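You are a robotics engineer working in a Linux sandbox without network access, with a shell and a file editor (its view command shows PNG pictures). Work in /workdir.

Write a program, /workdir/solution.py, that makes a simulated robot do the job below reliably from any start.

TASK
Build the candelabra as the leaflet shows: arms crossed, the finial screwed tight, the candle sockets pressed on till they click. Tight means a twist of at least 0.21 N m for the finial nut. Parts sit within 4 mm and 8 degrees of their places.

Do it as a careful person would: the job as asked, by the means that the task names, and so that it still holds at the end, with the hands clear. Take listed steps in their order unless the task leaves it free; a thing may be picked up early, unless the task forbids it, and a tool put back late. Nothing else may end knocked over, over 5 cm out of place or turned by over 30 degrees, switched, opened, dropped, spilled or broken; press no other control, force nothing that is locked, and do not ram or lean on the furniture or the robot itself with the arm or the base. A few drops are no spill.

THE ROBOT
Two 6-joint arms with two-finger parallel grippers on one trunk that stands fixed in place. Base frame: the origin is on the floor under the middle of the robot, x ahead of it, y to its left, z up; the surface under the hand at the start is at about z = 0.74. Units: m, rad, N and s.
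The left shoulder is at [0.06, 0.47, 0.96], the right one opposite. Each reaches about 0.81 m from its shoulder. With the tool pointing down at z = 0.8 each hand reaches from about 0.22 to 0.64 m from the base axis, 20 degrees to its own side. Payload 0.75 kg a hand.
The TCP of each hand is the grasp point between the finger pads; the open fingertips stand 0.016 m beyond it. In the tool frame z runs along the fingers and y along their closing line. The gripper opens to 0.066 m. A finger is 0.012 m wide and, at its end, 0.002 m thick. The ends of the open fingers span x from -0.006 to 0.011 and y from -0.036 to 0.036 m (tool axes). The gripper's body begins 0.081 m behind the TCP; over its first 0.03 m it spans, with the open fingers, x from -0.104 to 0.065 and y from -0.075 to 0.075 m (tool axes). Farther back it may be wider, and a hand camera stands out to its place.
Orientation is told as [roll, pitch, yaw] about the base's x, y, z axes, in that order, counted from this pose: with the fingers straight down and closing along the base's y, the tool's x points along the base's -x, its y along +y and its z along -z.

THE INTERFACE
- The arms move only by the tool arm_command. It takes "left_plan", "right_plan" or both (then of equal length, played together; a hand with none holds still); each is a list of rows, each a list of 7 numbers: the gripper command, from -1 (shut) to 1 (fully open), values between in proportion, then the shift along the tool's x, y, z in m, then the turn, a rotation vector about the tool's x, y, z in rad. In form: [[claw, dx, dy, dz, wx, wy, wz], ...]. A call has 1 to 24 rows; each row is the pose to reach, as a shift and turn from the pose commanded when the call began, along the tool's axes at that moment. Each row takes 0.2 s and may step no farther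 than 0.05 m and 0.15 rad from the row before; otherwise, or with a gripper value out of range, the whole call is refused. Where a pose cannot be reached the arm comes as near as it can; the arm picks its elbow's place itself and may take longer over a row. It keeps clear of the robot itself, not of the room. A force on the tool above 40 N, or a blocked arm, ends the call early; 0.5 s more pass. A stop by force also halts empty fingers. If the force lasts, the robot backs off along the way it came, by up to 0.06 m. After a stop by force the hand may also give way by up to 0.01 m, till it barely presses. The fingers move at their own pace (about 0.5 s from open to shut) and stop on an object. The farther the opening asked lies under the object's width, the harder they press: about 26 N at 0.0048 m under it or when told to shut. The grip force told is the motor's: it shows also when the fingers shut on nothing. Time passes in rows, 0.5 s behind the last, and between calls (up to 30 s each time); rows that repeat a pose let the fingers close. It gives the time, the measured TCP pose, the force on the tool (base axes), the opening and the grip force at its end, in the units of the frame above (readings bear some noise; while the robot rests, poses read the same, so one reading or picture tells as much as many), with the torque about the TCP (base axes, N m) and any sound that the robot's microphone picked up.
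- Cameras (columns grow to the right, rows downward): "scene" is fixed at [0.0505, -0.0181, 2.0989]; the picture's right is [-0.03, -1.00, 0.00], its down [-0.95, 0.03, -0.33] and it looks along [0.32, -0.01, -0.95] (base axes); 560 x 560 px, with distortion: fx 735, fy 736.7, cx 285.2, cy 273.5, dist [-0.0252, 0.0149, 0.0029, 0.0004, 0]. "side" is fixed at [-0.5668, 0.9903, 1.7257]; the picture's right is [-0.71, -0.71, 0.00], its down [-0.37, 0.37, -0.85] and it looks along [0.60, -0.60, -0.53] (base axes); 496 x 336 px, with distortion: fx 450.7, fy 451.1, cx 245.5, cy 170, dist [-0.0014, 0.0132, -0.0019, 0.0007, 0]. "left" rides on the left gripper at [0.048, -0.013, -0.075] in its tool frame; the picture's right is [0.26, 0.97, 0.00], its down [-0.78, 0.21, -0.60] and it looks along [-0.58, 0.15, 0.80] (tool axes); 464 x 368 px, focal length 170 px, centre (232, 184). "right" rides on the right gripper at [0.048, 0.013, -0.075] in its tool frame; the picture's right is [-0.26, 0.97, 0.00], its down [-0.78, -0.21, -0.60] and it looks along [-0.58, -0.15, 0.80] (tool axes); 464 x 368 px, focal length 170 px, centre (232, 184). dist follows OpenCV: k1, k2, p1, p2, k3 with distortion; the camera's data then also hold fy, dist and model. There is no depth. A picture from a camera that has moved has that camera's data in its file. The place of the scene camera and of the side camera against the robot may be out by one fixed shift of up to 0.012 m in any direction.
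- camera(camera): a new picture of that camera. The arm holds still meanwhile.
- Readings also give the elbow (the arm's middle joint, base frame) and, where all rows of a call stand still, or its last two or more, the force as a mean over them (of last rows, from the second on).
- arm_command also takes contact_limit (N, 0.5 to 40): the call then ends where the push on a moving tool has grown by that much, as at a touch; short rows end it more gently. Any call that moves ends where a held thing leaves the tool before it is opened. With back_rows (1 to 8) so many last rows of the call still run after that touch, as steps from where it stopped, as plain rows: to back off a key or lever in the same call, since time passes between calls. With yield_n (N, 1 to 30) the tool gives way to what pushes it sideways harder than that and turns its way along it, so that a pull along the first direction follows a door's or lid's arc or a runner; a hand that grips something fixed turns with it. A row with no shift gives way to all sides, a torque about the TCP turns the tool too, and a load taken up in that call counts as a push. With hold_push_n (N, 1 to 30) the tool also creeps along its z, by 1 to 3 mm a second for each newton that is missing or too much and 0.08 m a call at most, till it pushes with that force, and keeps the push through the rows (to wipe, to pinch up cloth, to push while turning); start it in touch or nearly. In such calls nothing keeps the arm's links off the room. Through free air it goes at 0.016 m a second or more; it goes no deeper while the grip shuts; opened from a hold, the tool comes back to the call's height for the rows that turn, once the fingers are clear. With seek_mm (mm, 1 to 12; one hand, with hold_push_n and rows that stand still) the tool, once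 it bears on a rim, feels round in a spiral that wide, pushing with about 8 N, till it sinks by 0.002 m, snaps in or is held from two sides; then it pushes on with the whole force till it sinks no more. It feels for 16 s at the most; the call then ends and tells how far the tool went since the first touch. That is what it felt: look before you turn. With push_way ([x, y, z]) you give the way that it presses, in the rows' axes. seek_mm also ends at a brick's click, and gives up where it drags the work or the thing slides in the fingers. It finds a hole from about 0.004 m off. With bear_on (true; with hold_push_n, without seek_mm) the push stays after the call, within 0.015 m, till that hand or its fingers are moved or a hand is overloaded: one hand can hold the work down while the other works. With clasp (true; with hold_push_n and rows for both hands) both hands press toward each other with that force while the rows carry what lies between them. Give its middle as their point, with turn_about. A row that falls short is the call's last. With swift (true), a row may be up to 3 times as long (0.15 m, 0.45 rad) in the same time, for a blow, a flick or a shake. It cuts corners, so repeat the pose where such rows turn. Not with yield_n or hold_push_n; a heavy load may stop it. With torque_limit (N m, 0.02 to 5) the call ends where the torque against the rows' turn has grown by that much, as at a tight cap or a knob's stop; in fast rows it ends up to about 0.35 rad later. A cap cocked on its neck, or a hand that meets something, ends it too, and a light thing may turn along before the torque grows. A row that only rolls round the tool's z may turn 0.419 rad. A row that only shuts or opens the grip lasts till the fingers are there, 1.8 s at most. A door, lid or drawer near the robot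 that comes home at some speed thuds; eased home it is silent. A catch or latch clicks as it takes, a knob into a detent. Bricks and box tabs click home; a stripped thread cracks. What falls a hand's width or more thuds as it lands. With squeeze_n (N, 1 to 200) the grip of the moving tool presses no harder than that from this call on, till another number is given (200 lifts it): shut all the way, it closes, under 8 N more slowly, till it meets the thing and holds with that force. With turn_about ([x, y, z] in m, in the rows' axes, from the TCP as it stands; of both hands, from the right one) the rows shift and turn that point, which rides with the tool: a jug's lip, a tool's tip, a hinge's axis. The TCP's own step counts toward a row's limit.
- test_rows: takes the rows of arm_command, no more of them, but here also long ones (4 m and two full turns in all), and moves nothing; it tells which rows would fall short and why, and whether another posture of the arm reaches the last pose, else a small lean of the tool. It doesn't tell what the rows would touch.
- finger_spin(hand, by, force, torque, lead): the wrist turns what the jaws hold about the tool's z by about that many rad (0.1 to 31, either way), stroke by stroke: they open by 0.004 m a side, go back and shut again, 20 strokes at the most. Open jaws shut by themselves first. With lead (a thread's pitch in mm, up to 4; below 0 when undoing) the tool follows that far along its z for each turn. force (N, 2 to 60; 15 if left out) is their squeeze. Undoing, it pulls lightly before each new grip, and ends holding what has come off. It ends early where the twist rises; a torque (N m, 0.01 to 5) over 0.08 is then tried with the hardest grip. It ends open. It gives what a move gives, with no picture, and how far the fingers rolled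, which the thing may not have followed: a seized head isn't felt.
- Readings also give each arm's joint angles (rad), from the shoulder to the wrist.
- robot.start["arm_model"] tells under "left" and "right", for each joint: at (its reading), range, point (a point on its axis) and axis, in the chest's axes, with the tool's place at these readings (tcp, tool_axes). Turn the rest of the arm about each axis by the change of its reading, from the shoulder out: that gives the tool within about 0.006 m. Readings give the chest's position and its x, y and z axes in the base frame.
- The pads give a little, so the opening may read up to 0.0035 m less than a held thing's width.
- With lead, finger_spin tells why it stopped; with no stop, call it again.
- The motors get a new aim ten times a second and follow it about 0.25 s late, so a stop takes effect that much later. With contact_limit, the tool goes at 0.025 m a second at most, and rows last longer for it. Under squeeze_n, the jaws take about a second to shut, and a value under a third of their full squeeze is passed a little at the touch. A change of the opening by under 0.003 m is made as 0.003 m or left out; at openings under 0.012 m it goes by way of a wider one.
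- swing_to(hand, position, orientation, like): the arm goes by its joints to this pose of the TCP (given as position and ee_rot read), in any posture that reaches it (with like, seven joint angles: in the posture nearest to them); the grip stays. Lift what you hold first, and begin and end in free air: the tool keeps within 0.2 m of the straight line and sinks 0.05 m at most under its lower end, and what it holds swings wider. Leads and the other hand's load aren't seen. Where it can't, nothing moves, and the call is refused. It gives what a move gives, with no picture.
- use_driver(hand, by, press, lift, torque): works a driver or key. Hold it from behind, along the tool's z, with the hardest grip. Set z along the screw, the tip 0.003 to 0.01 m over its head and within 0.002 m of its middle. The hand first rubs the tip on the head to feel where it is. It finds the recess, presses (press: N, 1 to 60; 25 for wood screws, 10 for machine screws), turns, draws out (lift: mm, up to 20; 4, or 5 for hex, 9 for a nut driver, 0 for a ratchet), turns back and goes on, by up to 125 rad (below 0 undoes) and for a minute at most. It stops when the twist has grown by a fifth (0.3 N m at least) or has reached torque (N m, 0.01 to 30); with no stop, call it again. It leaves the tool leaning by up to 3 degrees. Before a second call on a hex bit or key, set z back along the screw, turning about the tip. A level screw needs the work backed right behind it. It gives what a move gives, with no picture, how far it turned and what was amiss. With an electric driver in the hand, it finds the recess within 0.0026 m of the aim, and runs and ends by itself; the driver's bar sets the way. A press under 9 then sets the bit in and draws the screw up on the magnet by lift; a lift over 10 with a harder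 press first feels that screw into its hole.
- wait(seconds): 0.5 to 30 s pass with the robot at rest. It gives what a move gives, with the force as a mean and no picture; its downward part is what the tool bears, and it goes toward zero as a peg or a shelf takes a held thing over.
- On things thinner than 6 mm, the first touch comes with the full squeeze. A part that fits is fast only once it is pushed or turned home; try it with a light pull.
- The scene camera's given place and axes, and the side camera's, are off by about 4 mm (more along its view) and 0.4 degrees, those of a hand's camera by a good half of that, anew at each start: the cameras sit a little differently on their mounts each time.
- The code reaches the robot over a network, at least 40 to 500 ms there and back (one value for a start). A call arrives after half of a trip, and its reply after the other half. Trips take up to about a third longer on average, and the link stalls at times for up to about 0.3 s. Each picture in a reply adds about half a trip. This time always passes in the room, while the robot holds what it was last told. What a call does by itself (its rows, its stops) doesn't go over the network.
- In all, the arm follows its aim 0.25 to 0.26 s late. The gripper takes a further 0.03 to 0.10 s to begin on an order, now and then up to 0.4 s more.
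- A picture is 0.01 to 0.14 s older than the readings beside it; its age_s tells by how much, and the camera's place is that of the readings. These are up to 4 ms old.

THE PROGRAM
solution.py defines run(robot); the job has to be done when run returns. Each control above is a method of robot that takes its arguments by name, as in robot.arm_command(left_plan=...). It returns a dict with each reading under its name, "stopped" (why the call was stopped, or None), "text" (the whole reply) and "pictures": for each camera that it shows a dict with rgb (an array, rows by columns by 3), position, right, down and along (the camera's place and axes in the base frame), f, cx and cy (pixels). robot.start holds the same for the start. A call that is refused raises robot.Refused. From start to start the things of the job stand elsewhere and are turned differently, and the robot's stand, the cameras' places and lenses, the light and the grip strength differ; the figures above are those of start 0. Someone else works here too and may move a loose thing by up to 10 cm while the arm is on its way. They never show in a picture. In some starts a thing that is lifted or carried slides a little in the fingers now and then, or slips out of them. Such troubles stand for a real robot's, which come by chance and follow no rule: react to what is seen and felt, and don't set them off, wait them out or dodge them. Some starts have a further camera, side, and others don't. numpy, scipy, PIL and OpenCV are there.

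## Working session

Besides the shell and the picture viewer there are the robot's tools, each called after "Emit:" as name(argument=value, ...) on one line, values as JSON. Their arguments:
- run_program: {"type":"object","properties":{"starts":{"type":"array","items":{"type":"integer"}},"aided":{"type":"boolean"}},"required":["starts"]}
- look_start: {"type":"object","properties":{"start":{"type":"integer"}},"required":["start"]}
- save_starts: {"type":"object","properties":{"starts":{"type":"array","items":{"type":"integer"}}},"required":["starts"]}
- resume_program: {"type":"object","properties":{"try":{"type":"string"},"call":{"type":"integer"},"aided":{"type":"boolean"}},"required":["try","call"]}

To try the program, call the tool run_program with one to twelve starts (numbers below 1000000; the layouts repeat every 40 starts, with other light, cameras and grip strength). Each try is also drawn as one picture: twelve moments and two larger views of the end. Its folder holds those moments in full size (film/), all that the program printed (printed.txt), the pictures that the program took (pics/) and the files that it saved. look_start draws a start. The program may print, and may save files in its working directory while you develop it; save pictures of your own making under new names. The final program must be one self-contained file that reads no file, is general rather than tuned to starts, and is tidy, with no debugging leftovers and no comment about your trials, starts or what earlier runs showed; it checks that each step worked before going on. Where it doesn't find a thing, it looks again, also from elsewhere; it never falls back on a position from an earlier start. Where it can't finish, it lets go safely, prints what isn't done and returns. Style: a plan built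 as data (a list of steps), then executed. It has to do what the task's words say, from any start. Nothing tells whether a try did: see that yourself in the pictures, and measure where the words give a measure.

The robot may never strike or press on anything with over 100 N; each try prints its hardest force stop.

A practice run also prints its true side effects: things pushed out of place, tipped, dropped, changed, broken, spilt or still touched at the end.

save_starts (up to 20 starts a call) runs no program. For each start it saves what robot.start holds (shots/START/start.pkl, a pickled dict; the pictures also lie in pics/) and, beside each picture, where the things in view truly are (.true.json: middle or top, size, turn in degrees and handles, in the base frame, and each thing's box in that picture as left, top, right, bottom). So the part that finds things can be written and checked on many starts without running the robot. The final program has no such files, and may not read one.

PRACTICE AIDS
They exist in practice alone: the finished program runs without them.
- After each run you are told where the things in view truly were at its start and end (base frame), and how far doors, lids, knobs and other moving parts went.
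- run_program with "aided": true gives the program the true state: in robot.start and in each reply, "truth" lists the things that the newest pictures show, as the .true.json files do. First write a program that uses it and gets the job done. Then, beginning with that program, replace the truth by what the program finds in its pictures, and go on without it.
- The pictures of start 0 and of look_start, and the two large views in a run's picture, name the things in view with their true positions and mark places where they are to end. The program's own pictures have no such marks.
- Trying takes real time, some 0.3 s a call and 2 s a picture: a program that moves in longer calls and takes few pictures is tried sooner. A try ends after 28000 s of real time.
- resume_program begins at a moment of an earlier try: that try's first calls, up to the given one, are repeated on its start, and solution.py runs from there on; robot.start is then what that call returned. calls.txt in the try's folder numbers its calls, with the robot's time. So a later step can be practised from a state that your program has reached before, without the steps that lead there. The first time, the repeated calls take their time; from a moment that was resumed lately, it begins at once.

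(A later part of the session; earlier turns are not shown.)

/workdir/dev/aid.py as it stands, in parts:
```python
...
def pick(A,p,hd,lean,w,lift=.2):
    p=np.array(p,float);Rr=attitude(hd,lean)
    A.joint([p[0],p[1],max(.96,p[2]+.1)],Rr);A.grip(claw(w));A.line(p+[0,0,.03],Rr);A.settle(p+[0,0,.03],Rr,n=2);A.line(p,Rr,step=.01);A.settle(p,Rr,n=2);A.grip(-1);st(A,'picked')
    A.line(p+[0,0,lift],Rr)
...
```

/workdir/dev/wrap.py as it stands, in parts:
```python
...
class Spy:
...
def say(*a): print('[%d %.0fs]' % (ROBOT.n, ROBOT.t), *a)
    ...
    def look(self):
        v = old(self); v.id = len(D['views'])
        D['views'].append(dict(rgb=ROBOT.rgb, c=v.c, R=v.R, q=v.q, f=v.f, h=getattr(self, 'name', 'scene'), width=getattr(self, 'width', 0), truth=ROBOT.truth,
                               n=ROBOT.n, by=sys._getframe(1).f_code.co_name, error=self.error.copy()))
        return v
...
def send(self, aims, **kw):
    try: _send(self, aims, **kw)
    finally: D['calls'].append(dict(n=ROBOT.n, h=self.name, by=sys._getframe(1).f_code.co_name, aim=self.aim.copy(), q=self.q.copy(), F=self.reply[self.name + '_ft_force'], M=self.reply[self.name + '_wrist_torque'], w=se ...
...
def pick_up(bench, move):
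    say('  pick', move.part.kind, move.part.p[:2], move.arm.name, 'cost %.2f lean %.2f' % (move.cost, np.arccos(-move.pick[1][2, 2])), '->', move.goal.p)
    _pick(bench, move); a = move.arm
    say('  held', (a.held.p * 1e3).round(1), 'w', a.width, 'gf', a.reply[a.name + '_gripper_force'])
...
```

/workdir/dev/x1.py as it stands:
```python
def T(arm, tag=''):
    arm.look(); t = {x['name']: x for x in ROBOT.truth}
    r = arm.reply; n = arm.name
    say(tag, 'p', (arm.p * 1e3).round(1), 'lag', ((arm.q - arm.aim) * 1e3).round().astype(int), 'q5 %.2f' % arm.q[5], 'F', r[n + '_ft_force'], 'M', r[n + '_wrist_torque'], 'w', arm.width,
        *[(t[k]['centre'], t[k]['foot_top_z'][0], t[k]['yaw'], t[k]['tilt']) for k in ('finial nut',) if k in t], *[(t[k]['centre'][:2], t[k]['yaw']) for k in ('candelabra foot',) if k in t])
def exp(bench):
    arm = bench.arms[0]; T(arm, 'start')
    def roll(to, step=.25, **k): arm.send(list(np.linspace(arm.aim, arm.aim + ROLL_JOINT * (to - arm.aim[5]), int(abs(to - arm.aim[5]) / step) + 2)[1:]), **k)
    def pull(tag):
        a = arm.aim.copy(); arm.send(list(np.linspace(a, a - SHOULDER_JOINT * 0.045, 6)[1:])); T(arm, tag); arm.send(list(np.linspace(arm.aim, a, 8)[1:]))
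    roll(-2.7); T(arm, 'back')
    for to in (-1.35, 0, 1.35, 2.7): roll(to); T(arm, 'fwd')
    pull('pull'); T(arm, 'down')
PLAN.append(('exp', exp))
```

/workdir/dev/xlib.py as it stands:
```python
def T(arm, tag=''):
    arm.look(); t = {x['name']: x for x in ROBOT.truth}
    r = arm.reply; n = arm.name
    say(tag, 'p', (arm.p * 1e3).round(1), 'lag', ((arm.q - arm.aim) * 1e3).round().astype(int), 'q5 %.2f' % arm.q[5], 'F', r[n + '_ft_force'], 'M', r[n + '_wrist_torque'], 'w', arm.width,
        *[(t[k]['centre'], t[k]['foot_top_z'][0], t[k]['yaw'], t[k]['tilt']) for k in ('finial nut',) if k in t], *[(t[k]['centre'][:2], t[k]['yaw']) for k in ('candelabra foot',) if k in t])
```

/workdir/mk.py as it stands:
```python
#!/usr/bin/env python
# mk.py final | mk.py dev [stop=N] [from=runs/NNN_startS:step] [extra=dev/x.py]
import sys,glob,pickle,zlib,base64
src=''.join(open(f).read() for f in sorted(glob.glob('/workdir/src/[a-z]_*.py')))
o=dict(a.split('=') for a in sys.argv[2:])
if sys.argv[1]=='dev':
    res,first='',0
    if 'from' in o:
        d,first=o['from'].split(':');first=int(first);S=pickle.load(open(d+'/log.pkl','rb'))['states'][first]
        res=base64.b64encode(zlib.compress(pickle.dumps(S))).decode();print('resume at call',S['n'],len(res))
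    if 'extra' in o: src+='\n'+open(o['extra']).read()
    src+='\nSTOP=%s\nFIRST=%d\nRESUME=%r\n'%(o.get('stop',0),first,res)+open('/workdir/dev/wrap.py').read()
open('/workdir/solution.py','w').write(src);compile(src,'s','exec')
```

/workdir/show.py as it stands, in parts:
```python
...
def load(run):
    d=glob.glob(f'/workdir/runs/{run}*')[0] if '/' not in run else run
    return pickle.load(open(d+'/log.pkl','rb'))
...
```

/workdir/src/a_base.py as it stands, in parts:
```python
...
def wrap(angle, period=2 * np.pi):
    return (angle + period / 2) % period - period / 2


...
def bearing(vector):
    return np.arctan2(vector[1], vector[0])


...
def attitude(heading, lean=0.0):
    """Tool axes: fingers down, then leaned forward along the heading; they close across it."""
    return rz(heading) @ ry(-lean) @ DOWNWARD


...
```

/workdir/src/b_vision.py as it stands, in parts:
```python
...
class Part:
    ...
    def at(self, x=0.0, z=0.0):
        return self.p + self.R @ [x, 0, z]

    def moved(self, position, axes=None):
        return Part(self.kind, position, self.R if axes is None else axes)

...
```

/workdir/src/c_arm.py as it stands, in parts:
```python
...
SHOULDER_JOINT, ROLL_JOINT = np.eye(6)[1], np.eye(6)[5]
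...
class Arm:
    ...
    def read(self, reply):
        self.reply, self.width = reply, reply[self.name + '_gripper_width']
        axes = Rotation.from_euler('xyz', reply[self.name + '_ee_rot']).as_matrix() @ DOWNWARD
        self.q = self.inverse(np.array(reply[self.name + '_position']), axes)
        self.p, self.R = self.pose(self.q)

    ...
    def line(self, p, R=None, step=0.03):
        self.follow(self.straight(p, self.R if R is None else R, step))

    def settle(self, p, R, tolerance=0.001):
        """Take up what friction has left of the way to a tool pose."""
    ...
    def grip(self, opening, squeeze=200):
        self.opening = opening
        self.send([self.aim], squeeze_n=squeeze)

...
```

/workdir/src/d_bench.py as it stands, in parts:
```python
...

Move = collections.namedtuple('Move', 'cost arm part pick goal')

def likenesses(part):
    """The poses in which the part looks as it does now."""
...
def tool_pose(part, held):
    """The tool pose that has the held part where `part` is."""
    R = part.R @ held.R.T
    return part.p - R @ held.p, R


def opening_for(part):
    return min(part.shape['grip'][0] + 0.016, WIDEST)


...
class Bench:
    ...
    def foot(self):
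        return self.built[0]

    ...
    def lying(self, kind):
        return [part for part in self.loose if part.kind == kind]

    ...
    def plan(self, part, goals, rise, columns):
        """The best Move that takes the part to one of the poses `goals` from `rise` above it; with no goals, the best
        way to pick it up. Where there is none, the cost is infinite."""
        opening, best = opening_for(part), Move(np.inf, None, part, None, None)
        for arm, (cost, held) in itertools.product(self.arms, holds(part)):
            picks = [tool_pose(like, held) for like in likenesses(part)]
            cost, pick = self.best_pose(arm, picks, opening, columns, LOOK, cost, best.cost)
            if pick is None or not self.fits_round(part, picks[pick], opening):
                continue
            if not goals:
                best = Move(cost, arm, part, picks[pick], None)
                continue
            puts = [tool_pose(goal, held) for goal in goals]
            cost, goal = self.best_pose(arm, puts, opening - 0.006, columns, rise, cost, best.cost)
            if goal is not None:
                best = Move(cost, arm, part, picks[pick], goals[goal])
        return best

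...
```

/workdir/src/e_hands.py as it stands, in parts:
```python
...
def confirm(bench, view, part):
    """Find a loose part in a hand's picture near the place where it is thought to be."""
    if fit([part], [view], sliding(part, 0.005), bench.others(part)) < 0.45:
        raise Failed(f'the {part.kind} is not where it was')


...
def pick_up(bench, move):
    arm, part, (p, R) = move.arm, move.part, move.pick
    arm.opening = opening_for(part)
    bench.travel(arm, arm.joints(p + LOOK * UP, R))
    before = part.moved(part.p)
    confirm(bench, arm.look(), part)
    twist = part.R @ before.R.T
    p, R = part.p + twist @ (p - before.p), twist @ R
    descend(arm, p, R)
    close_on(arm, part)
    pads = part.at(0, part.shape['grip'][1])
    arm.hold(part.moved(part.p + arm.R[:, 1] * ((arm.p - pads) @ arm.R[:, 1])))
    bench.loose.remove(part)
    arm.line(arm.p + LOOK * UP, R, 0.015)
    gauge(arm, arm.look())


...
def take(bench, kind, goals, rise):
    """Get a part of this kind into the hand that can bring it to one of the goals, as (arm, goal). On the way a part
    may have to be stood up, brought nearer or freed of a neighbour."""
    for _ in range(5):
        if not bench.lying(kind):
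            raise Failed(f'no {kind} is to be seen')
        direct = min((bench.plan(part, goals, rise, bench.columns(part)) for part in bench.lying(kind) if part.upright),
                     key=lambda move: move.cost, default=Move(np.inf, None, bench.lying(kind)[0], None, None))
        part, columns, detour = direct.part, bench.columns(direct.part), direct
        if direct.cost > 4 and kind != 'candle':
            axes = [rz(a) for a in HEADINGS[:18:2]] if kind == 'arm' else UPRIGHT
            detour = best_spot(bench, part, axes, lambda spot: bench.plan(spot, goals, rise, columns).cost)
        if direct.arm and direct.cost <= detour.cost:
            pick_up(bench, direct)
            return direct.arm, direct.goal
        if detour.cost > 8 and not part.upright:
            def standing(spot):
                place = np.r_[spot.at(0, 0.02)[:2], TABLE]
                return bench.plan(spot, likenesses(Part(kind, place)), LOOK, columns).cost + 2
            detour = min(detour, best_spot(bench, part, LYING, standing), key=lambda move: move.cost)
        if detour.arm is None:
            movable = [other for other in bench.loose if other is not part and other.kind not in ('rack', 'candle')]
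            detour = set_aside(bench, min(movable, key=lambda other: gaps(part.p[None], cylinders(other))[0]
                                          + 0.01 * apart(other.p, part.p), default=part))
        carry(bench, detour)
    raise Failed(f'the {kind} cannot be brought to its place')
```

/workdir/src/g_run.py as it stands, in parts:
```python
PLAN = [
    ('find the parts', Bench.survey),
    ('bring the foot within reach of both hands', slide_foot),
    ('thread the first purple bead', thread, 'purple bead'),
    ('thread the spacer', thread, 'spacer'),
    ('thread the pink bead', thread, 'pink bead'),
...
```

View /workdir/v/m.png

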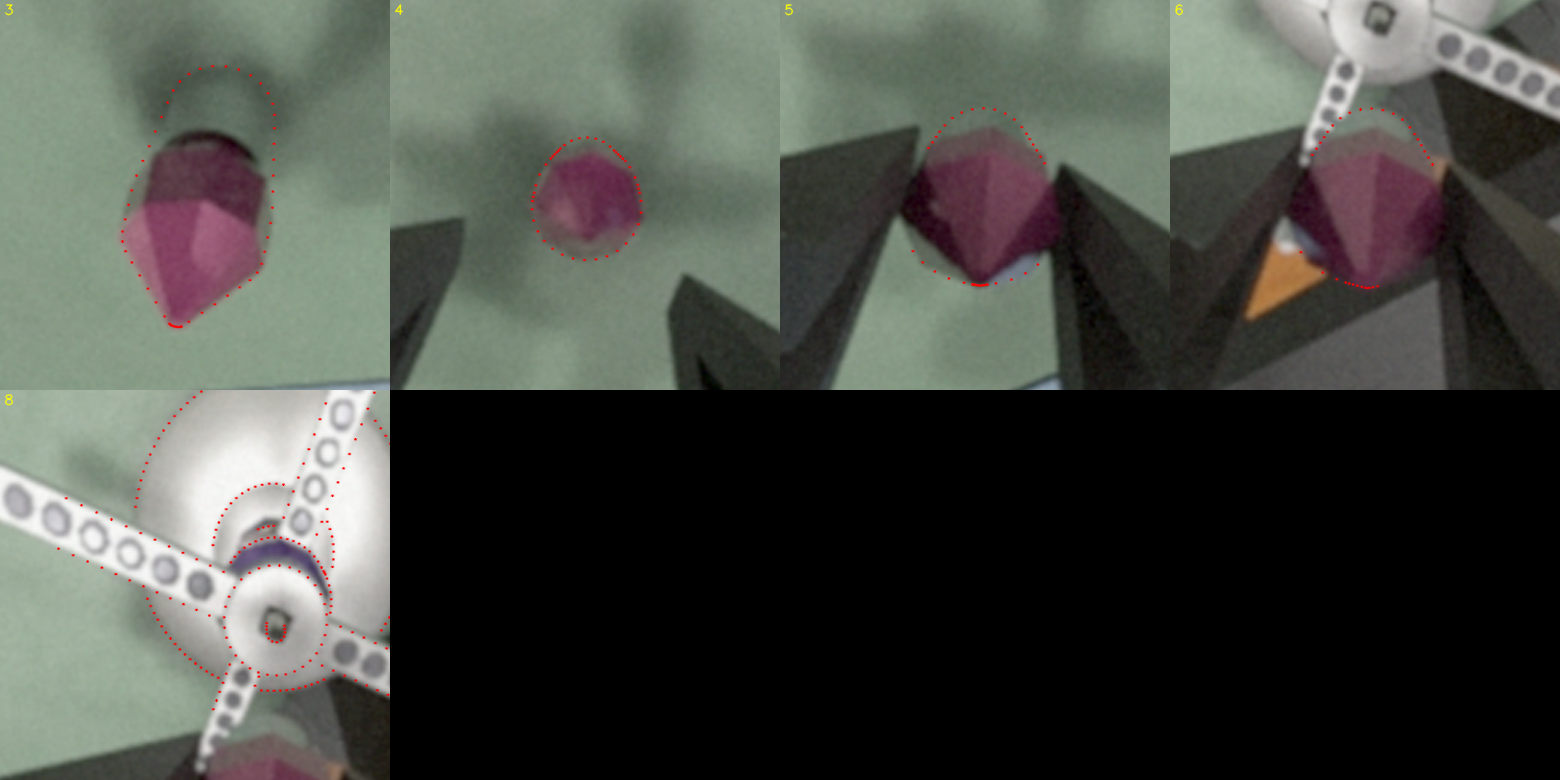

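```bash
cd /workdir; python - <<'E'
s=open('src/d_bench.py').read()
s=s.replace("Move = collections.namedtuple('Move', 'cost arm part pick goal')","""# A planned move: `arm` takes `part`, seen as having the axes `axes`, so that it is `held`, and brings it to `goal`.
Move = collections.namedtuple('Move', 'cost part arm axes held goal', defaults=[None] * 4)""")
s=s.replace("opening, best = opening_for(part), Move(np.inf, None, part, None, None)","opening, best, likes = opening_for(part), Move(np.inf, part), likenesses(part)")
s=s.replace("for like in likenesses(part)]\n            cost, pick","for like in likes]\n            cost, pick")
s=s.replace("Move(cost, arm, part, picks[pick], None)","Move(cost, part, arm, likes[pick].R, held)")
s=s.replace("Move(cost, arm, part, picks[pick], goals[goal])","Move(cost, part, arm, likes[pick].R, held, goals[goal])")
open('src/d_bench.py','w').write(s)
s=open('src/e_hands.py').read()
s=s.replace("""    arm, part, (p, R) = move.arm, move.part, move.pick
    arm.opening = opening_for(part)
""","""    arm, part = move.arm, move.part
    arm.opening, part.R = opening_for(part), move.axes
    p, R = tool_pose(part, move.held)
""")
s=s.replace("""    before = part.moved(part.p)
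    confirm(bench, arm.look(), part)
    twist = part.R @ before.R.T
    p, R = part.p + twist @ (p - before.p), twist @ R
""","""    confirm(bench, arm.look(), part)
    p, R = tool_pose(part, move.held)
""")
s=s.replace("Move(np.inf, None, part, None, None)","Move(np.inf, part)").replace("Move(np.inf, None, bench.lying(kind)[0], None, None)","Move(np.inf, bench.lying(kind)[0])")
open('src/e_hands.py','w').write(s)
s=open('dev/wrap.py').read()
s=s.replace("np.arccos(-move.pick[1][2, 2])","np.arccos(-tool_pose(move.part.moved(move.part.p, move.axes), move.held)[1][2, 2])")
open('dev/wrap.py','w').write(s)
E
cat dev/xlib.py > dev/x1.py; cat >> dev/x1.py <<'E'
def exp(bench):
    arm = bench.arms[0]; T(arm, 'start')
    def roll(to, step=.25, **k): arm.send(list(np.linspace(arm.aim, arm.aim + ROLL_JOINT * (to - arm.aim[5]), int(abs(to - arm.aim[5]) / step) + 2)[1:]), **k)
    for to in np.arange(2.65, -1, -.3): roll(to); T(arm, 'back')
PLAN.append(('exp', exp))
E
./mk.py dev from=runs/035_start0:9 extra=dev/x1.py
```

```text
resume at call 300 316164
```

Emit:
resume_program(try="runs/035_start0", call=300, aided=true)

```text
start 0: the program ran to its end; ended at 503 s after 15 calls; force stops 0; side effects: cb finial is still touched; picture: runs/036_start0/film.png
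truly, at the start (base frame, m): candelabra foot middle [0.476, -0.028, 0.824], turned 102.0 degrees; faceted bead middle [0.638, 0.089, 0.754], turned 77.0 degrees; gem spacer middle [0.512, 0.29, 0.746], turned 156.0 degrees; faceted bead middle [0.577, 0.242, 0.754], turned 170.0 degrees; candelabra arm middle [0.465, 0.136, 0.763], turned 2.0 degrees; faceted bead middle [0.325, 0.05, 0.754], turned 138.0 degrees; candelabra arm middle [0.401, 0.219, 0.763], turned 10.0 degrees; drip ring middle [0.337, -0.157, 0.747], turned -95.0 degrees; taper candle middle [0.538, -0.201, 0.8], turned -102.0 degrees; drip ring middle [0.609, -0.083, 0.747], turned -5.0 degrees; taper candle middle [0.527, -0.252, 0.8], turned -102.0 degrees; drip ring middle [0.317, -0.032, 0.747], turned 162.0 degrees; taper candle middle [0.516, -0.303, 0.8], turned -102.0 degrees; drip ring middle [0.61, 0.0, 0.747], turned 157.0 degrees; taper candle middle [0.505, -0.353, 0.8], turned -102.0 degrees; finial nut middle [0.331, 0.359, 0.755], turned -145.0 degrees
truly, at the end (base frame, m): candelabra foot middle [0.321, -0.001, 0.824], turned 122.0 degrees; faceted bead middle [0.321, -0.001, 0.871], turned -23.0 degrees; gem spacer middle [0.32, -0.001, 0.808], turned 83.0 degrees; faceted bead middle [0.32, -0.001, 0.829], turned 92.0 degrees; candelabra arm middle [0.32, -0.001, 0.866], turned -58.0 degrees; faceted bead middle [0.321, -0.002, 0.788], turned 68.0 degrees; candelabra arm middle [0.321, -0.001, 0.908], turned -148.0 degrees; drip ring middle [0.337, -0.157, 0.747], turned -95.0 degrees; taper candle middle [0.538, -0.201, 0.8], turned -102.0 degrees; drip ring middle [0.609, -0.083, 0.747], turned -5.0 degrees; taper candle middle [0.527, -0.252, 0.8], turned -102.0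 degrees; drip ring middle [0.431, -0.168, 0.747], turned -15.0 degrees; taper candle middle [0.516, -0.303, 0.8], turned -102.0 degrees; drip ring middle [0.61, 0.0, 0.747], turned 157.0 degrees; taper candle middle [0.505, -0.353, 0.8], turned -102.0 degrees; finial nut middle [0.321, -0.001, 0.927], turned -112.0 degrees
[303 0s] == step 9 exp real 2
[304 0s] start p [323.2  -4.3 935.5] lag [ 0  0 13  1 -3  0] q5 2.95 F [-2.1, 5.3, 7.1] M [-0.11, 0.05, -0.03] w 0.0281 ([0.321, -0.001, 0.927], 0.905, -42.0, 0) ([0.321, -0.001], 122.0)
[306 494s] back p [323.8  -4.8 935. ] lag [ 0  6  4  1  2 27] q5 2.68 F [-2.8, 7.0, 3.7] M [-0.05, 0.0, -0.23] w 0.0283 ([0.32, -0.001, 0.927], 0.905, -39.0, 0) ([0.32, -0.001], 122.0)
[308 495s] back p [325.7  -4.6 934.9] lag [ 2  6  4  4 -2 29] q5 2.38 F [-0.2, 1.9, 3.1] M [-0.02, -0.04, -0.22] w 0.0269 ([0.32, -0.001, 0.927], 0.905, -39.0, 0) ([0.32, -0.001], 122.0)
[310 497s] back p [326.8  -4.2 934.7] lag [ 5  8  1  3  0 51] q5 2.10 F [0.0, 3.7, 2.3] M [0.03, 0.02, -0.4] w 0.0276 ([0.32, -0.001, 0.927], 0.905, -39.0, 0) ([0.32, -0.001], 122.0)
[312 499s] back p [331.1  -0.9 934.7] lag [13  9  0  7  4 20] q5 1.77 F [-0.5, 6.6, 2.7] M [-0.18, -0.04, -0.18] w 0.0255 ([0.32, -0.001, 0.927], 0.905, -39.0, 0) ([0.32, -0.001], 123.0)
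[314 500s] back p [335.8   3.9 934.7] lag [24  9 -1 10 14 12] q5 1.46 F [-0.9, 9.2, 4.9] M [-0.05, -0.06, -0.06] w 0.0189 ([0.321, -0.003, 0.927], 0.905, -52.0, 0) ([0.321, -0.002], 122.0)
[315 502s]   ! arm_command ['stopped in row 2 (left hand): the held thing left the tool; the commanded pose is now the measured one']
[315 502s] FAILED Failed('the left arm stopped: stopped in row 2 (left hand): the held thing left the tool; the commanded pose is now the measured one')
[315 502s] end real 12
```

```bash
cd /workdir; cat dev/xlib.py > dev/x1.py; cat >> dev/x1.py <<'E'
def exp(bench):
    arm = bench.arms[0]; T(arm, 'start'); axis = bench.foot.at(0, 0); z = arm.p[2]
    def roll(to, step=.25, **k): arm.send(list(np.linspace(arm.aim, arm.aim + ROLL_JOINT * (to - arm.aim[5]), int(abs(to - arm.aim[5]) / step) + 2)[1:]), **k)
    for k in range(9):
        arm.grip(.04); roll(-2.7, .39)
        p = np.r_[axis[:2], z - .002 - .0008 * k]; R = attitude(bearing(arm.R[:, 1]) - np.pi / 2)
        arm.line(p, R); arm.settle(p, R, .001)
        arm.grip(0); T(arm, 'grip')
        roll(2.7, .24, torque_limit=.12); T(arm, 'fwd')
        if arm.reply['stopped']: break
PLAN.append(('exp', exp))
PLAN.append(('exp', lambda b: 0))
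E
./mk.py dev from=runs/035_start0:9 extra=dev/x1.py
```

```text
resume at call 300 316164
```

Emit:
resume_program(try="runs/035_start0", call=300, aided=true)

```text
start 0: the program ran to its end; ended at 612 s after 75 calls; force stops 0; side effects: cb finial is still touched; picture: runs/037_start0/film.png
truly, at the start (base frame, m): candelabra foot middle [0.476, -0.028, 0.824], turned 102.0 degrees; faceted bead middle [0.638, 0.089, 0.754], turned 77.0 degrees; gem spacer middle [0.512, 0.29, 0.746], turned 156.0 degrees; faceted bead middle [0.577, 0.242, 0.754], turned 170.0 degrees; candelabra arm middle [0.465, 0.136, 0.763], turned 2.0 degrees; faceted bead middle [0.325, 0.05, 0.754], turned 138.0 degrees; candelabra arm middle [0.401, 0.219, 0.763], turned 10.0 degrees; drip ring middle [0.337, -0.157, 0.747], turned -95.0 degrees; taper candle middle [0.538, -0.201, 0.8], turned -102.0 degrees; drip ring middle [0.609, -0.083, 0.747], turned -5.0 degrees; taper candle middle [0.527, -0.252, 0.8], turned -102.0 degrees; drip ring middle [0.317, -0.032, 0.747], turned 162.0 degrees; taper candle middle [0.516, -0.303, 0.8], turned -102.0 degrees; drip ring middle [0.61, 0.0, 0.747], turned 157.0 degrees; taper candle middle [0.505, -0.353, 0.8], turned -102.0 degrees; finial nut middle [0.331, 0.359, 0.755], turned -145.0 degrees
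truly, at the end (base frame, m): candelabra foot middle [0.323, 0.001, 0.824], turned 77.0 degrees; faceted bead middle [0.324, 0.0, 0.871], turned -69.0 degrees; gem spacer middle [0.323, 0.001, 0.808], turned 38.0 degrees; faceted bead middle [0.323, 0.001, 0.829], turned 47.0 degrees; candelabra arm middle [0.323, 0.0, 0.866], turned -103.0 degrees; faceted bead middle [0.323, 0.0, 0.788], turned 23.0 degrees; candelabra arm middle [0.324, 0.0, 0.908], turned 167.0 degrees; drip ring middle [0.337, -0.157, 0.747], turned -95.0 degrees; taper candle middle [0.538, -0.201, 0.8], turned -102.0 degrees; drip ring middle [0.609, -0.083, 0.747], turned -5.0 degrees; taper candle middle [0.527, -0.252, 0.8], turned -102.0 degrees; drip ring middle [0.431, -0.168, 0.747], turned -15.0 degrees; taper candle middle [0.516, -0.303, 0.8], turned -102.0 degrees; drip ring middle [0.61, 0.0, 0.747], turned 157.0 degrees; taper candle middle [0.505, -0.353, 0.8], turned -102.0 degrees; finial nut middle [0.323, 0.001, 0.921], turned -147.0 degrees
0267 ([0.318, 0.0, 0.928], 0.905, 72.0, 3) ([0.32, -0.004], 103.0)
[330 535s] grip p [324.4  -4.  934.5] lag [ 3 32  7 -1  6 -1] q5 -2.68 F [1.6, -2.4, 0.0] M [0.08, 0.25, -0.03] w 0.0285 ([0.322, -0.008, 0.925], 0.903, 91.0, 0) ([0.322, -0.008], 103.0)
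[332 542s] fwd p [319.8  -4.6 934.9] lag [-3 27 13 -3  8 -5] q5 2.70 F [-1.4, 2.2, -3.3] M [0.06, 0.21, 0.03] w 0.0285 ([0.323, -0.006, 0.926], 0.903, 143.0, 1) ([0.322, -0.004], 91.0)
[340 552s] grip p [323.7  -3.8 934.6] lag [ 6 34 22 -5 -6  3] q5 -2.68 F [0.5, -1.1, -2.5] M [-0.05, -0.07, 0.0] w 0.0285 ([0.322, -0.003, 0.925], 0.903, 142.0, 0) ([0.322, -0.003], 91.0)
[342 557s] fwd p [322.4  -3.3 934.4] lag [ 2 35 21  1  0 -8] q5 2.69 F [-1.0, 3.7, -3.5] M [-0.15, 0.06, 0.04] w 0.0285 ([0.321, -0.001, 0.924], 0.902, -165.0, 0) ([0.321, -0.001], 80.0)
[348 566s] grip p [323.7  -3.7 930.3] lag [-2 34 11 -4  1  0] q5 -2.69 F [-0.4, -0.3, -3.3] M [0.01, 0.02, -0.01] w 0.0276 ([0.321, -0.001, 0.924], 0.902, -165.0, 0) ([0.321, -0.001], 80.0)
[350 571s] fwd p [324.8  -3.9 929.9] lag [ -2  34  13  -1  -4 -11] q5 2.69 F [3.6, -6.0, -1.2] M [0.17, -0.01, 0.09] w 0.0269 ([0.321, -0.001, 0.923], 0.901, -107.0, 0) ([0.321, -0.001], 80.0)
[356 580s] grip p [323.4  -2.9 931.7] lag [ 6 31 12  3  0  1] q5 -2.70 F [-0.9, 1.6, -5.2] M [-0.09, -0.16, -0.03] w 0.0267 ([0.321, 0.0, 0.923], 0.901, -107.0, 0) ([0.321, 0.0], 80.0)
[358 585s] fwd p [323.8  -3.2 930.7] lag [ 7 31 15  2 -6 -7] q5 2.69 F [4.2, -5.7, 0.9] M [0.24, -0.01, 0.04] w 0.0267 ([0.321, -0.001, 0.922], 0.9, -57.0, 0) ([0.321, -0.001], 80.0)
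[366 595s] grip p [323.5  -2.6 929.4] lag [ 6 36  2 -2  1  0] q5 -2.69 F [3.7, -5.0, -0.4] M [0.14, 0.1, 0.03] w 0.0274 ([0.321, -0.001, 0.922], 0.9, -57.0, 0) ([0.321, -0.001], 80.0)
[368 601s] fwd p [323.2  -2.9 928.9] lag [ 4 33  8  1 -7 -2] q5 2.70 F [2.4, -4.1, -0.5] M [-0.07, -0.12, 0.05] w 0.0269 ([0.321, -0.001, 0.921], 0.899, -10.0, 0) ([0.321, -0.001], 80.0)
[373 608s] grip p [323.5  -4.8 928.1] lag [-3  6 16  2  2 -4] q5 -2.69 F [-0.7, 1.8, 2.7] M [0.1, -0.08, 0.04] w 0.0276 ([0.321, -0.001, 0.921], 0.899, -10.0, 0) ([0.321, -0.001], 79.0)
[374 612s]   ! arm_command ['stopped in row 11 (left hand): the torque grew by the amount asked; the commanded pose is now the measured one']
[375 612s] fwd p [324.9  -1.3 927.5] lag [0 0 0 0 0 0] q5 -0.37 F [-1.0, 2.9, 3.7] M [0.13, 0.07, -0.04] w 0.0271 ([0.323, 0.001, 0.921], 0.899, -147.0, 0) ([0.323, 0.001], 77.0)
[375 612s] == step 10 exp real 68
[375 612s] end real 68
```

```bash
cd /workdir; head -n 8 runs/037_start0/printed.txt | cut -c1-220; python show.py 037 calls 304 333 | cut -c1-170
```

```text
[303 0s] == step 9 exp real 2
[304 0s] start p [323.2  -4.3 935.5] lag [ 0  0 13  1 -3  0] q5 2.95 F [-2.1, 5.3, 7.1] M [-0.11, 0.05, -0.03] w 0.0281 ([0.321, -0.001, 0.927], 0.905, -42.0, 0) ([0.321, -0.001], 122.0)
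[310 502s] grip p [322.9  -2.5 934.3] lag [ 3 38  3 -3 -2  3] q5 -2.70 F [4.6, -7.5, -0.7] M [0.05, 0.02, 0.02] w 0.0285 ([0.32, -0.001, 0.927], 0.905, -42.0, 0) ([0.32, -0.001], 122.0)
[312 507s] fwd p [318.6  -1.6 933.5] lag [ -4  36   8  -1   6 -10] q5 2.69 F [-1.0, 0.2, 0.0] M [-0.06, -0.07, 0.01] w 0.0285 ([0.317, 0.001, 0.926], 0.904, 9.0, 0) ([0.317, 0.001], 118.0)
[320 517s] grip p [319.2  -5.4 932.5] lag [-1 32 24 -1 -5  3] q5 -2.68 F [-1.9, 2.0, -3.8] M [-0.04, -0.17, -0.02] w 0.0276 ([0.317, 0.001, 0.926], 0.904, 12.0, 0) ([0.317, 0.001], 118.0)
[322 525s] fwd p [324.7  -5.1 935.9] lag [ 7 30 16  3 -9 -7] q5 2.69 F [0.7, -1.1, -7.3] M [-0.07, -0.15, 0.03] w 0.0267 ([0.318, 0.0, 0.928], 0.905, 72.0, 3) ([0.32, -0.004], 103.0)
[330 535s] grip p [324.4  -4.  934.5] lag [ 3 32  7 -1  6 -1] q5 -2.68 F [1.6, -2.4, 0.0] M [0.08, 0.25, -0.03] w 0.0285 ([0.322, -0.008, 0.925], 0.903, 91.0, 0) ([0.322, -0.008], 103.0)
[332 542s] fwd p [319.8  -4.6 934.9] lag [-3 27 13 -3  8 -5] q5 2.70 F [-1.4, 2.2, -3.3] M [0.06, 0.21, 0.03] w 0.0285 ([0.323, -0.006, 0.926], 0.903, 143.0, 1) ([0.322, -0.004], 91.0)
305 l grip [ 0.3225 -0.0033  0.9357] hd -230.6 lag [ 0  0 13  0  3  2] F [-2.7, 5.1, -1.3] M [-0.08, -0.03, -0.02] w 0.04 0.1
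306 l roll [ 0.3239 -0.0046  0.9299] hd -266.8 lag [ 0 15  5  2  0  2] F [-0.3, 0.4, 1.4] M [0.01, 0.01, 0.01] w 0.04 0.1
307 l follow [ 0.3243 -0.0042  0.9275] hd -266.7 lag [ 4 42 -2 -2  0  2] F [3.6, -7.0, 0.5] M [0.05, 0.08, 0.0] w 0.04 0.0
308 l settle [ 0.3236 -0.0033  0.9331] hd -266.7 lag [ 4 44 -5 -3  0  2] F [3.0, -5.7, -0.3] M [-0.09, -0.01, 0.02] w 0.04 0.0
309 l grip [ 0.3229 -0.0025  0.9343] hd -266.8 lag [ 3 38  3 -3 -2  3] F [4.6, -7.5, -0.7] M [0.05, 0.02, 0.02] w 0.0285 26.3
311 l roll [ 0.3186 -0.0016  0.9335] hd -216.1 lag [ -4  36   8  -1   6 -10] F [-1.0, 0.2, 0.0] M [-0.06, -0.07, 0.01] w 0.0285 25.5
313 l grip [ 0.3194 -0.0025  0.9337] hd -216.7 lag [-4 36  8  1  1  2] F [2.5, -3.7, -0.5] M [0.07, 0.03, 0.03] w 0.0405 0.0
314 l roll [ 0.3208 -0.0027  0.9341] hd -267.4 lag [-2 33 11  1 -7  6] F [3.4, -5.2, 0.2] M [0.08, 0.01, -0.03] w 0.0405 0.2
315 l follow [ 0.3237 -0.0033  0.9317] hd -267.3 lag [ -2   1  29   5 -11  -5] F [-2.0, 4.6, -1.4] M [0.04, -0.04, 0.0] w 0.0405 0.0
316 l settle [ 0.3243 -0.0043  0.9327] hd -267.4 lag [ 0  8 17 -1 -5  0] F [-1.7, 5.5, -1.1] M [-0.05, -0.05, 0.0] w 0.0405 0.0
317 l settle [ 0.3243 -0.0018  0.9276] hd -267.6 lag [ 5 33 10 -1 -2  2] F [3.9, -6.8, 1.1] M [0.07, 0.07, 0.02] w 0.0405 0.1
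318 l settle [ 0.3228 -0.0036  0.9307] hd -267.5 lag [  4  32  30   6 -12  -3] F [-0.6, 0.1, -2.2] M [-0.03, -0.06, 0.03] w 0.0405 0.0
319 l grip [ 0.3192 -0.0054  0.9325] hd -268.1 lag [-1 32 24 -1 -5  3] F [-1.9, 2.0, -3.8] M [-0.04, -0.17, -0.02] w 0.0276 26.0
321 l roll [ 0.3247 -0.0051  0.9359] hd -215.7 lag [ 7 30 16  3 -9 -7] F [0.7, -1.1, -7.3] M [-0.07, -0.15, 0.03] w 0.0267 25.9
323 l grip [ 0.3239 -0.0047  0.9359] hd -215.8 lag [ 6 31 14  2 -3 -6] F [-2.4, 3.5, -0.3] M [-0.04, -0.03, -0.02] w 0.0398 0.1
324 l roll [ 0.3206 -0.0081  0.9384] hd -267.7 lag [-2 30  8  1 -3  8] F [1.8, -2.5, 0.2] M [-0.06, -0.01, 0.0] w 0.0398 0.0
325 l follow [ 0.3239 -0.0023  0.9292] hd -267.4 lag [ 0  4  9 -5 -2 -4] F [0.6, -1.7, 1.0] M [0.06, 0.04, 0.0] w 0.0398 0.1
326 l settle [ 0.3242 -0.0034  0.9313] hd -267.5 lag [ 4  5 20 -1 -4 -4] F [-2.6, 6.0, -0.8] M [-0.08, -0.01, 0.02] w 0.0398 0.2
327 l settle [ 0.3241 -0.0036  0.9315] hd -267.6 lag [ 4  6 18 -1 -3 -4] F [-1.9, 5.6, -0.4] M [-0.08, 0.01, 0.01] w 0.0398 0.1
328 l settle [ 0.3244 -0.0041  0.9344] hd -267.7 lag [ 3 32  6 -1  6 -2] F [-0.3, 2.6, -1.0] M [-0.05, -0.05, 0.03] w 0.0398 0.0
329 l grip [ 0.3244 -0.004   0.9345] hd -267.7 lag [ 3 32  7 -1  6 -1] F [1.6, -2.4, 0.0] M [0.08, 0.25, -0.03] w 0.0285 26.0
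331 l roll [ 0.3198 -0.0046  0.9349] hd -216.3 lag [-3 27 13 -3  8 -5] F [-1.4, 2.2, -3.3] M [0.06, 0.21, 0.03] w 0.0285 26.0
333 l grip [ 0.3222 -0.0059  0.9349] hd -216.7 lag [-1 27 14 -2 -4  4] F [2.3, -4.3, 0.3] M [0.07, 0.03, 0.02] w 0.0396 0.0
```

```bash
cd /workdir; cat dev/xlib.py > dev/x1.py; cat >> dev/x1.py <<'E'
def exp(bench):
    arm = bench.arms[0]; T(arm, 'start'); axis = arm.p.copy()
    def roll(to, step=.25, **k): arm.send(list(np.linspace(arm.aim, arm.aim + ROLL_JOINT * (to - arm.aim[5]), int(abs(to - arm.aim[5]) / step) + 2)[1:]), **k)
    arm.aim = arm.q.copy(); arm.send([arm.q - arm.lag.mean(0)]); a = arm.aim[5]; o = []
    for k in range(9):
        arm.grip(.04); roll(a - .14 * k); arm.grip(0); o.append((round(np.degrees(arm.q[5])), arm.width))
    say(o); T(arm, 'scan')
    arm.grip(.04); roll(a - .14 * np.argmin([w for _, w in o])); arm.grip(0)
    arm.send([arm.aim + SHOULDER_JOINT * .025]); T(arm, 'press')
    for k in range(12): roll(arm.aim[5] + .025, .013); T(arm, 'turn')
PLAN.append(('exp', exp))
PLAN.append(('exp', exp))
E
./mk.py dev from=runs/037_start0:10 extra=dev/x1.py
```

```text
resume at call 375 316168
```

Emit:
resume_program(try="runs/037_start0", call=375, aided=true)

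```text
start 0: the program ran to its end; ended at 665 s after 62 calls; force stops 0; side effects: cb finial is still touched; picture: runs/038_start0/film.png
truly, at the start (base frame, m): candelabra foot middle [0.476, -0.028, 0.824], turned 102.0 degrees; faceted bead middle [0.638, 0.089, 0.754], turned 77.0 degrees; gem spacer middle [0.512, 0.29, 0.746], turned 156.0 degrees; faceted bead middle [0.577, 0.242, 0.754], turned 170.0 degrees; candelabra arm middle [0.465, 0.136, 0.763], turned 2.0 degrees; faceted bead middle [0.325, 0.05, 0.754], turned 138.0 degrees; candelabra arm middle [0.401, 0.219, 0.763], turned 10.0 degrees; drip ring middle [0.337, -0.157, 0.747], turned -95.0 degrees; taper candle middle [0.538, -0.201, 0.8], turned -102.0 degrees; drip ring middle [0.609, -0.083, 0.747], turned -5.0 degrees; taper candle middle [0.527, -0.252, 0.8], turned -102.0 degrees; drip ring middle [0.317, -0.032, 0.747], turned 162.0 degrees; taper candle middle [0.516, -0.303, 0.8], turned -102.0 degrees; drip ring middle [0.61, 0.0, 0.747], turned 157.0 degrees; taper candle middle [0.505, -0.353, 0.8], turned -102.0 degrees; finial nut middle [0.331, 0.359, 0.755], turned -145.0 degrees
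truly, at the end (base frame, m): candelabra foot middle [0.323, -0.001, 0.824], turned 78.0 degrees; faceted bead middle [0.323, -0.001, 0.871], turned -68.0 degrees; gem spacer middle [0.323, 0.0, 0.808], turned 39.0 degrees; faceted bead middle [0.322, -0.001, 0.829], turned 48.0 degrees; candelabra arm middle [0.323, -0.001, 0.866], turned -102.0 degrees; faceted bead middle [0.322, -0.001, 0.788], turned 24.0 degrees; candelabra arm middle [0.323, -0.001, 0.908], turned 168.0 degrees; drip ring middle [0.337, -0.157, 0.747], turned -95.0 degrees; taper candle middle [0.538, -0.201, 0.8], turned -102.0 degrees; drip ring middle [0.609, -0.083, 0.747], turned -5.0 degrees; taper candle middle [0.527, -0.252, 0.8], turned -102.0 degrees; drip ring middle [0.431, -0.168, 0.747], turned -15.0 degrees; taper candle middle [0.516, -0.303, 0.8], turned -102.0 degrees; drip ring middle [0.61, 0.0, 0.747], turned 157.0 degrees; taper candle middle [0.505, -0.353, 0.8], turned -102.0 degrees; finial nut middle [0.323, -0.001, 0.921], turned -158.0 degrees
ess p [327.3  -4.2 935.2] lag [ -1 -11 -11   4   5  -4] q5 -0.52 F [-3.3, 5.9, 2.9] M [-0.25, -0.05, -0.08] w 0.0269 ([0.323, 0.0, 0.921], 0.899, -145.0, 0) ([0.323, 0.0], 78.0)
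[415 650s] turn p [327.4  -4.2 935.3] lag [  1 -11 -10   1   4 -21] q5 -0.51 F [-0.6, 3.5, 5.9] M [0.18, -0.02, 0.08] w 0.0267 ([0.323, 0.0, 0.921], 0.899, -146.0, 0) ([0.323, 0.0], 78.0)
[417 651s] turn p [327.5  -4.3 935.3] lag [  1 -11 -11   2   4 -34] q5 -0.49 F [-2.2, 5.0, 5.4] M [0.05, 0.14, 0.22] w 0.0267 ([0.323, 0.0, 0.921], 0.899, -146.0, 0) ([0.323, 0.0], 78.0)
[419 653s] turn p [327.5  -4.4 935.3] lag [  0 -11 -10   2   3 -37] q5 -0.47 F [-3.8, 5.8, 5.0] M [-0.06, 0.08, 0.22] w 0.0267 ([0.323, 0.0, 0.921], 0.899, -147.0, 0) ([0.323, 0.0], 78.0)
[421 654s] turn p [327.5  -4.5 935.3] lag [  0 -10 -13   2   5 -34] q5 -0.45 F [-2.7, 6.1, 4.0] M [-0.06, 0.1, 0.21] w 0.0267 ([0.323, -0.001, 0.921], 0.899, -148.0, 0) ([0.323, 0.0], 78.0)
[423 656s] turn p [327.6  -4.6 935.2] lag [  2  -7 -18  -1   9 -27] q5 -0.41 F [0.2, 3.5, 10.2] M [0.25, 0.01, 0.21] w 0.0267 ([0.323, -0.001, 0.921], 0.899, -150.0, 0) ([0.323, -0.001], 78.0)
[425 657s] turn p [327.5  -4.6 935.3] lag [  1  -8 -16  -1   7 -39] q5 -0.40 F [-3.2, 6.8, 3.6] M [-0.12, 0.05, 0.22] w 0.0267 ([0.323, -0.001, 0.921], 0.899, -150.0, 0) ([0.323, -0.001], 78.0)
[427 658s] turn p [327.5  -4.7 935.2] lag [  2 -11 -11  -1   3 -35] q5 -0.37 F [0.1, 0.4, 8.9] M [0.05, 0.18, 0.24] w 0.0267 ([0.323, -0.001, 0.921], 0.899, -152.0, 0) ([0.323, -0.001], 78.0)
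[429 660s] turn p [327.5  -4.7 935.2] lag [  1 -11 -10  -1   2 -40] q5 -0.35 F [-0.6, 1.2, 7.6] M [0.07, 0.13, 0.29] w 0.0267 ([0.323, -0.001, 0.921], 0.899, -153.0, 0) ([0.323, -0.001], 78.0)
[431 661s] turn p [327.4  -4.8 935.2] lag [  1 -11 -10  -1   1 -41] q5 -0.33 F [-2.0, 3.0, 5.2] M [-0.02, 0.15, 0.32] w 0.0267 ([0.323, -0.001, 0.921], 0.899, -154.0, 0) ([0.323, -0.001], 78.0)
[433 662s] turn p [327.4  -4.8 935.2] lag [  1 -11 -11  -1   2 -45] q5 -0.31 F [0.1, 2.0, 7.6] M [0.08, 0.19, 0.31] w 0.0267 ([0.323, -0.001, 0.921], 0.899, -155.0, 0) ([0.323, -0.001], 78.0)
[435 664s] turn p [327.3  -4.8 935.2] lag [  0 -10 -12   0   4 -45] q5 -0.28 F [-0.7, 1.0, 6.8] M [0.04, 0.21, 0.33] w 0.0267 ([0.323, -0.001, 0.921], 0.899, -157.0, 0) ([0.323, -0.001], 78.0)
[437 665s] turn p [327.4  -4.8 935.2] lag [  1 -12  -9   0   0 -45] q5 -0.26 F [-0.7, -0.3, 10.4] M [0.13, 0.18, 0.33] w 0.0267 ([0.323, -0.001, 0.921], 0.899, -158.0, 0) ([0.323, -0.001], 78.0)
[437 665s] end real 35
```

```bash
cd /workdir; head -n 5 runs/038_start0/printed.txt | cut -c1-330
```

```text
[378 0s] == step 10 exp real 2
[379 0s] start p [325.   -1.3 927.6] lag [ 0  0 -1  0  0 -3] q5 -0.37 F [0.0, 0.6, 5.5] M [0.15, 0.08, -0.04] w 0.0269 ([0.323, 0.001, 0.921], 0.899, -147.0, 0) ([0.323, 0.001], 77.0)
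[407 644s] [(-22, 0.0271), (-30, 0.0269), (-38, 0.0278), (-45, 0.0285), (-53, 0.0285), (-62, 0.0278), (-70, 0.0269), (-77, 0.0271), (-86, 0.0283)]
[408 644s] scan p [326.5  -4.2 936.4] lag [-1  7 -2  2 -2 -2] q5 -1.49 F [-1.0, 3.1, 0.1] M [-0.14, -0.08, -0.04] w 0.0283 ([0.324, -0.002, 0.921], 0.899, -146.0, 1) ([0.323, -0.001], 78.0)
[413 649s] press p [327.3  -4.2 935.2] lag [ -1 -11 -11   4   5  -4] q5 -0.52 F [-3.3, 5.9, 2.9] M [-0.25, -0.05, -0.08] w 0.0269 ([0.323, 0.0, 0.921], 0.899, -145.0, 0) ([0.323, 0.0], 78.0)
```

```bash
cd /workdir; cat dev/xlib.py > dev/x1.py; cat >> dev/x1.py <<'E'
def exp(bench):
    arm = bench.arms[0]
    def roll(to, step=.25, **k): arm.send(list(np.linspace(arm.aim, arm.aim + ROLL_JOINT * (to - arm.aim[5]), int(abs(to - arm.aim[5]) / step) + 2)[1:]), **k)
    for k in range(9): roll(arm.aim[5] + .07, .013); T(arm, 'turn')
PLAN.append(('exp', exp))
PLAN.append(('exp', exp))
E
python - <<'E'
import pickle
exec(open('off.py').read())
D=pickle.load(open('runs/038_start0/log.pkl','rb'));S=D['states'][10];a=list(S['arms'][0]);a[2]=D['calls'][-1]['aim'];a[4]=0;S['arms'][0]=tuple(a);S['n']=437
import os;os.makedirs('v/tmp',exist_ok=True);pickle.dump(dict(states={10:S}),open('v/tmp/log.pkl','wb'))
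E
./mk.py dev from=v/tmp:10 extra=dev/x1.py
```

```text
resume at call 437 316168
```

Emit:
resume_program(try="runs/038_start0", call=437, aided=true)

```text
start 0: the program ran to its end; ended at 686 s after 21 calls; force stops 0; side effects: cb finial is still touched; picture: runs/039_start0/film.png
truly, at the start (base frame, m): candelabra foot middle [0.476, -0.028, 0.824], turned 102.0 degrees; faceted bead middle [0.638, 0.089, 0.754], turned 77.0 degrees; gem spacer middle [0.512, 0.29, 0.746], turned 156.0 degrees; faceted bead middle [0.577, 0.242, 0.754], turned 170.0 degrees; candelabra arm middle [0.465, 0.136, 0.763], turned 2.0 degrees; faceted bead middle [0.325, 0.05, 0.754], turned 138.0 degrees; candelabra arm middle [0.401, 0.219, 0.763], turned 10.0 degrees; drip ring middle [0.337, -0.157, 0.747], turned -95.0 degrees; taper candle middle [0.538, -0.201, 0.8], turned -102.0 degrees; drip ring middle [0.609, -0.083, 0.747], turned -5.0 degrees; taper candle middle [0.527, -0.252, 0.8], turned -102.0 degrees; drip ring middle [0.317, -0.032, 0.747], turned 162.0 degrees; taper candle middle [0.516, -0.303, 0.8], turned -102.0 degrees; drip ring middle [0.61, 0.0, 0.747], turned 157.0 degrees; taper candle middle [0.505, -0.353, 0.8], turned -102.0 degrees; finial nut middle [0.331, 0.359, 0.755], turned -145.0 degrees
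truly, at the end (base frame, m): candelabra foot middle [0.323, -0.001, 0.824], turned 78.0 degrees; faceted bead middle [0.323, -0.001, 0.871], turned -69.0 degrees; gem spacer middle [0.323, 0.0, 0.808], turned 38.0 degrees; faceted bead middle [0.322, -0.001, 0.829], turned 47.0 degrees; candelabra arm middle [0.323, -0.001, 0.866], turned -103.0 degrees; faceted bead middle [0.322, -0.001, 0.788], turned 24.0 degrees; candelabra arm middle [0.323, -0.001, 0.908], turned 167.0 degrees; drip ring middle [0.337, -0.157, 0.747], turned -95.0 degrees; taper candle middle [0.538, -0.201, 0.8], turned -102.0 degrees; drip ring middle [0.609, -0.083, 0.747], turned -5.0 degrees; taper candle middle [0.527, -0.252, 0.8], turned -102.0 degrees; drip ring middle [0.431, -0.168, 0.747], turned -15.0 degrees; taper candle middle [0.516, -0.303, 0.8], turned -102.0 degrees; drip ring middle [0.61, 0.0, 0.747], turned 157.0 degrees; taper candle middle [0.505, -0.353, 0.8], turned -102.0 degrees; finial nut middle [0.323, -0.001, 0.921], turned -177.0 degrees
[440 0s] == step 10 exp real 2
[442 668s] turn p [327.1  -5.  935. ] lag [  0 -15  -3  -1  -6 -45] q5 -0.19 F [0.2, -1.0, 9.1] M [0.12, 0.05, 0.37] w 0.0267 ([0.323, -0.001, 0.921], 0.899, -162.0, 0) ([0.323, -0.001], 78.0)
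[444 670s] turn p [327.   -5.2 935. ] lag [  0 -15  -3  -1  -6 -54] q5 -0.13 F [-2.0, 4.7, 5.1] M [0.03, -0.03, 0.45] w 0.0267 ([0.323, -0.001, 0.921], 0.899, -165.0, 0) ([0.323, -0.001], 78.0)
[446 672s] turn p [326.9  -5.3 934.9] lag [  0 -16   0  -2  -9 -59] q5 -0.06 F [0.6, -2.1, 10.7] M [0.12, 0.12, 0.48] w 0.0269 ([0.323, -0.001, 0.921], 0.899, -168.0, 0) ([0.323, -0.001], 78.0)
[448 675s] turn p [326.7  -5.4 934.8] lag [  0 -13  -5  -3  -4 -69] q5 -0.00 F [-0.1, -1.3, 10.9] M [0.13, 0.15, 0.49] w 0.0269 ([0.323, -0.001, 0.921], 0.899, -171.0, 0) ([0.323, -0.001], 78.0)
[450 677s] turn p [326.6  -5.5 934.8] lag [  0 -13  -5  -2  -5 -69] q5 0.07 F [-2.0, 1.8, 5.9] M [0.09, 0.13, 0.57] w 0.0269 ([0.323, -0.001, 0.921], 0.899, -174.0, 0) ([0.323, -0.001], 78.0)
[452 679s] turn p [326.6  -5.9 934.6] lag [  0 -12  -7  -3  -5 -65] q5 0.14 F [0.0, -0.5, 6.1] M [0.17, -0.06, 0.49] w 0.0274 ([0.323, -0.001, 0.921], 0.899, -175.0, 0) ([0.323, -0.001], 78.0)
[454 681s] turn p [326.2  -5.8 934.5] lag [ -1 -13  -5  -3  -5 -61] q5 0.22 F [-1.4, -0.1, 6.0] M [0.09, 0.14, 0.46] w 0.0278 ([0.323, -0.001, 0.921], 0.899, -176.0, 0) ([0.323, -0.001], 78.0)
[456 683s] turn p [326.1  -6.2 934.3] lag [ -3 -11  -7  -1  -6 -53] q5 0.30 F [1.3, -2.5, 6.2] M [0.09, -0.04, 0.4] w 0.0283 ([0.323, -0.001, 0.921], 0.899, -176.0, 0) ([0.323, -0.001], 78.0)
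[458 685s] turn p [325.8  -6.2 934.2] lag [ -3 -14  -2  -2  -8 -48] q5 0.37 F [-1.3, -0.5, 3.7] M [0.0, -0.09, 0.36] w 0.0285 ([0.323, -0.001, 0.921], 0.899, -177.0, 0) ([0.323, -0.001], 78.0)
[458 685s] end real 18
```

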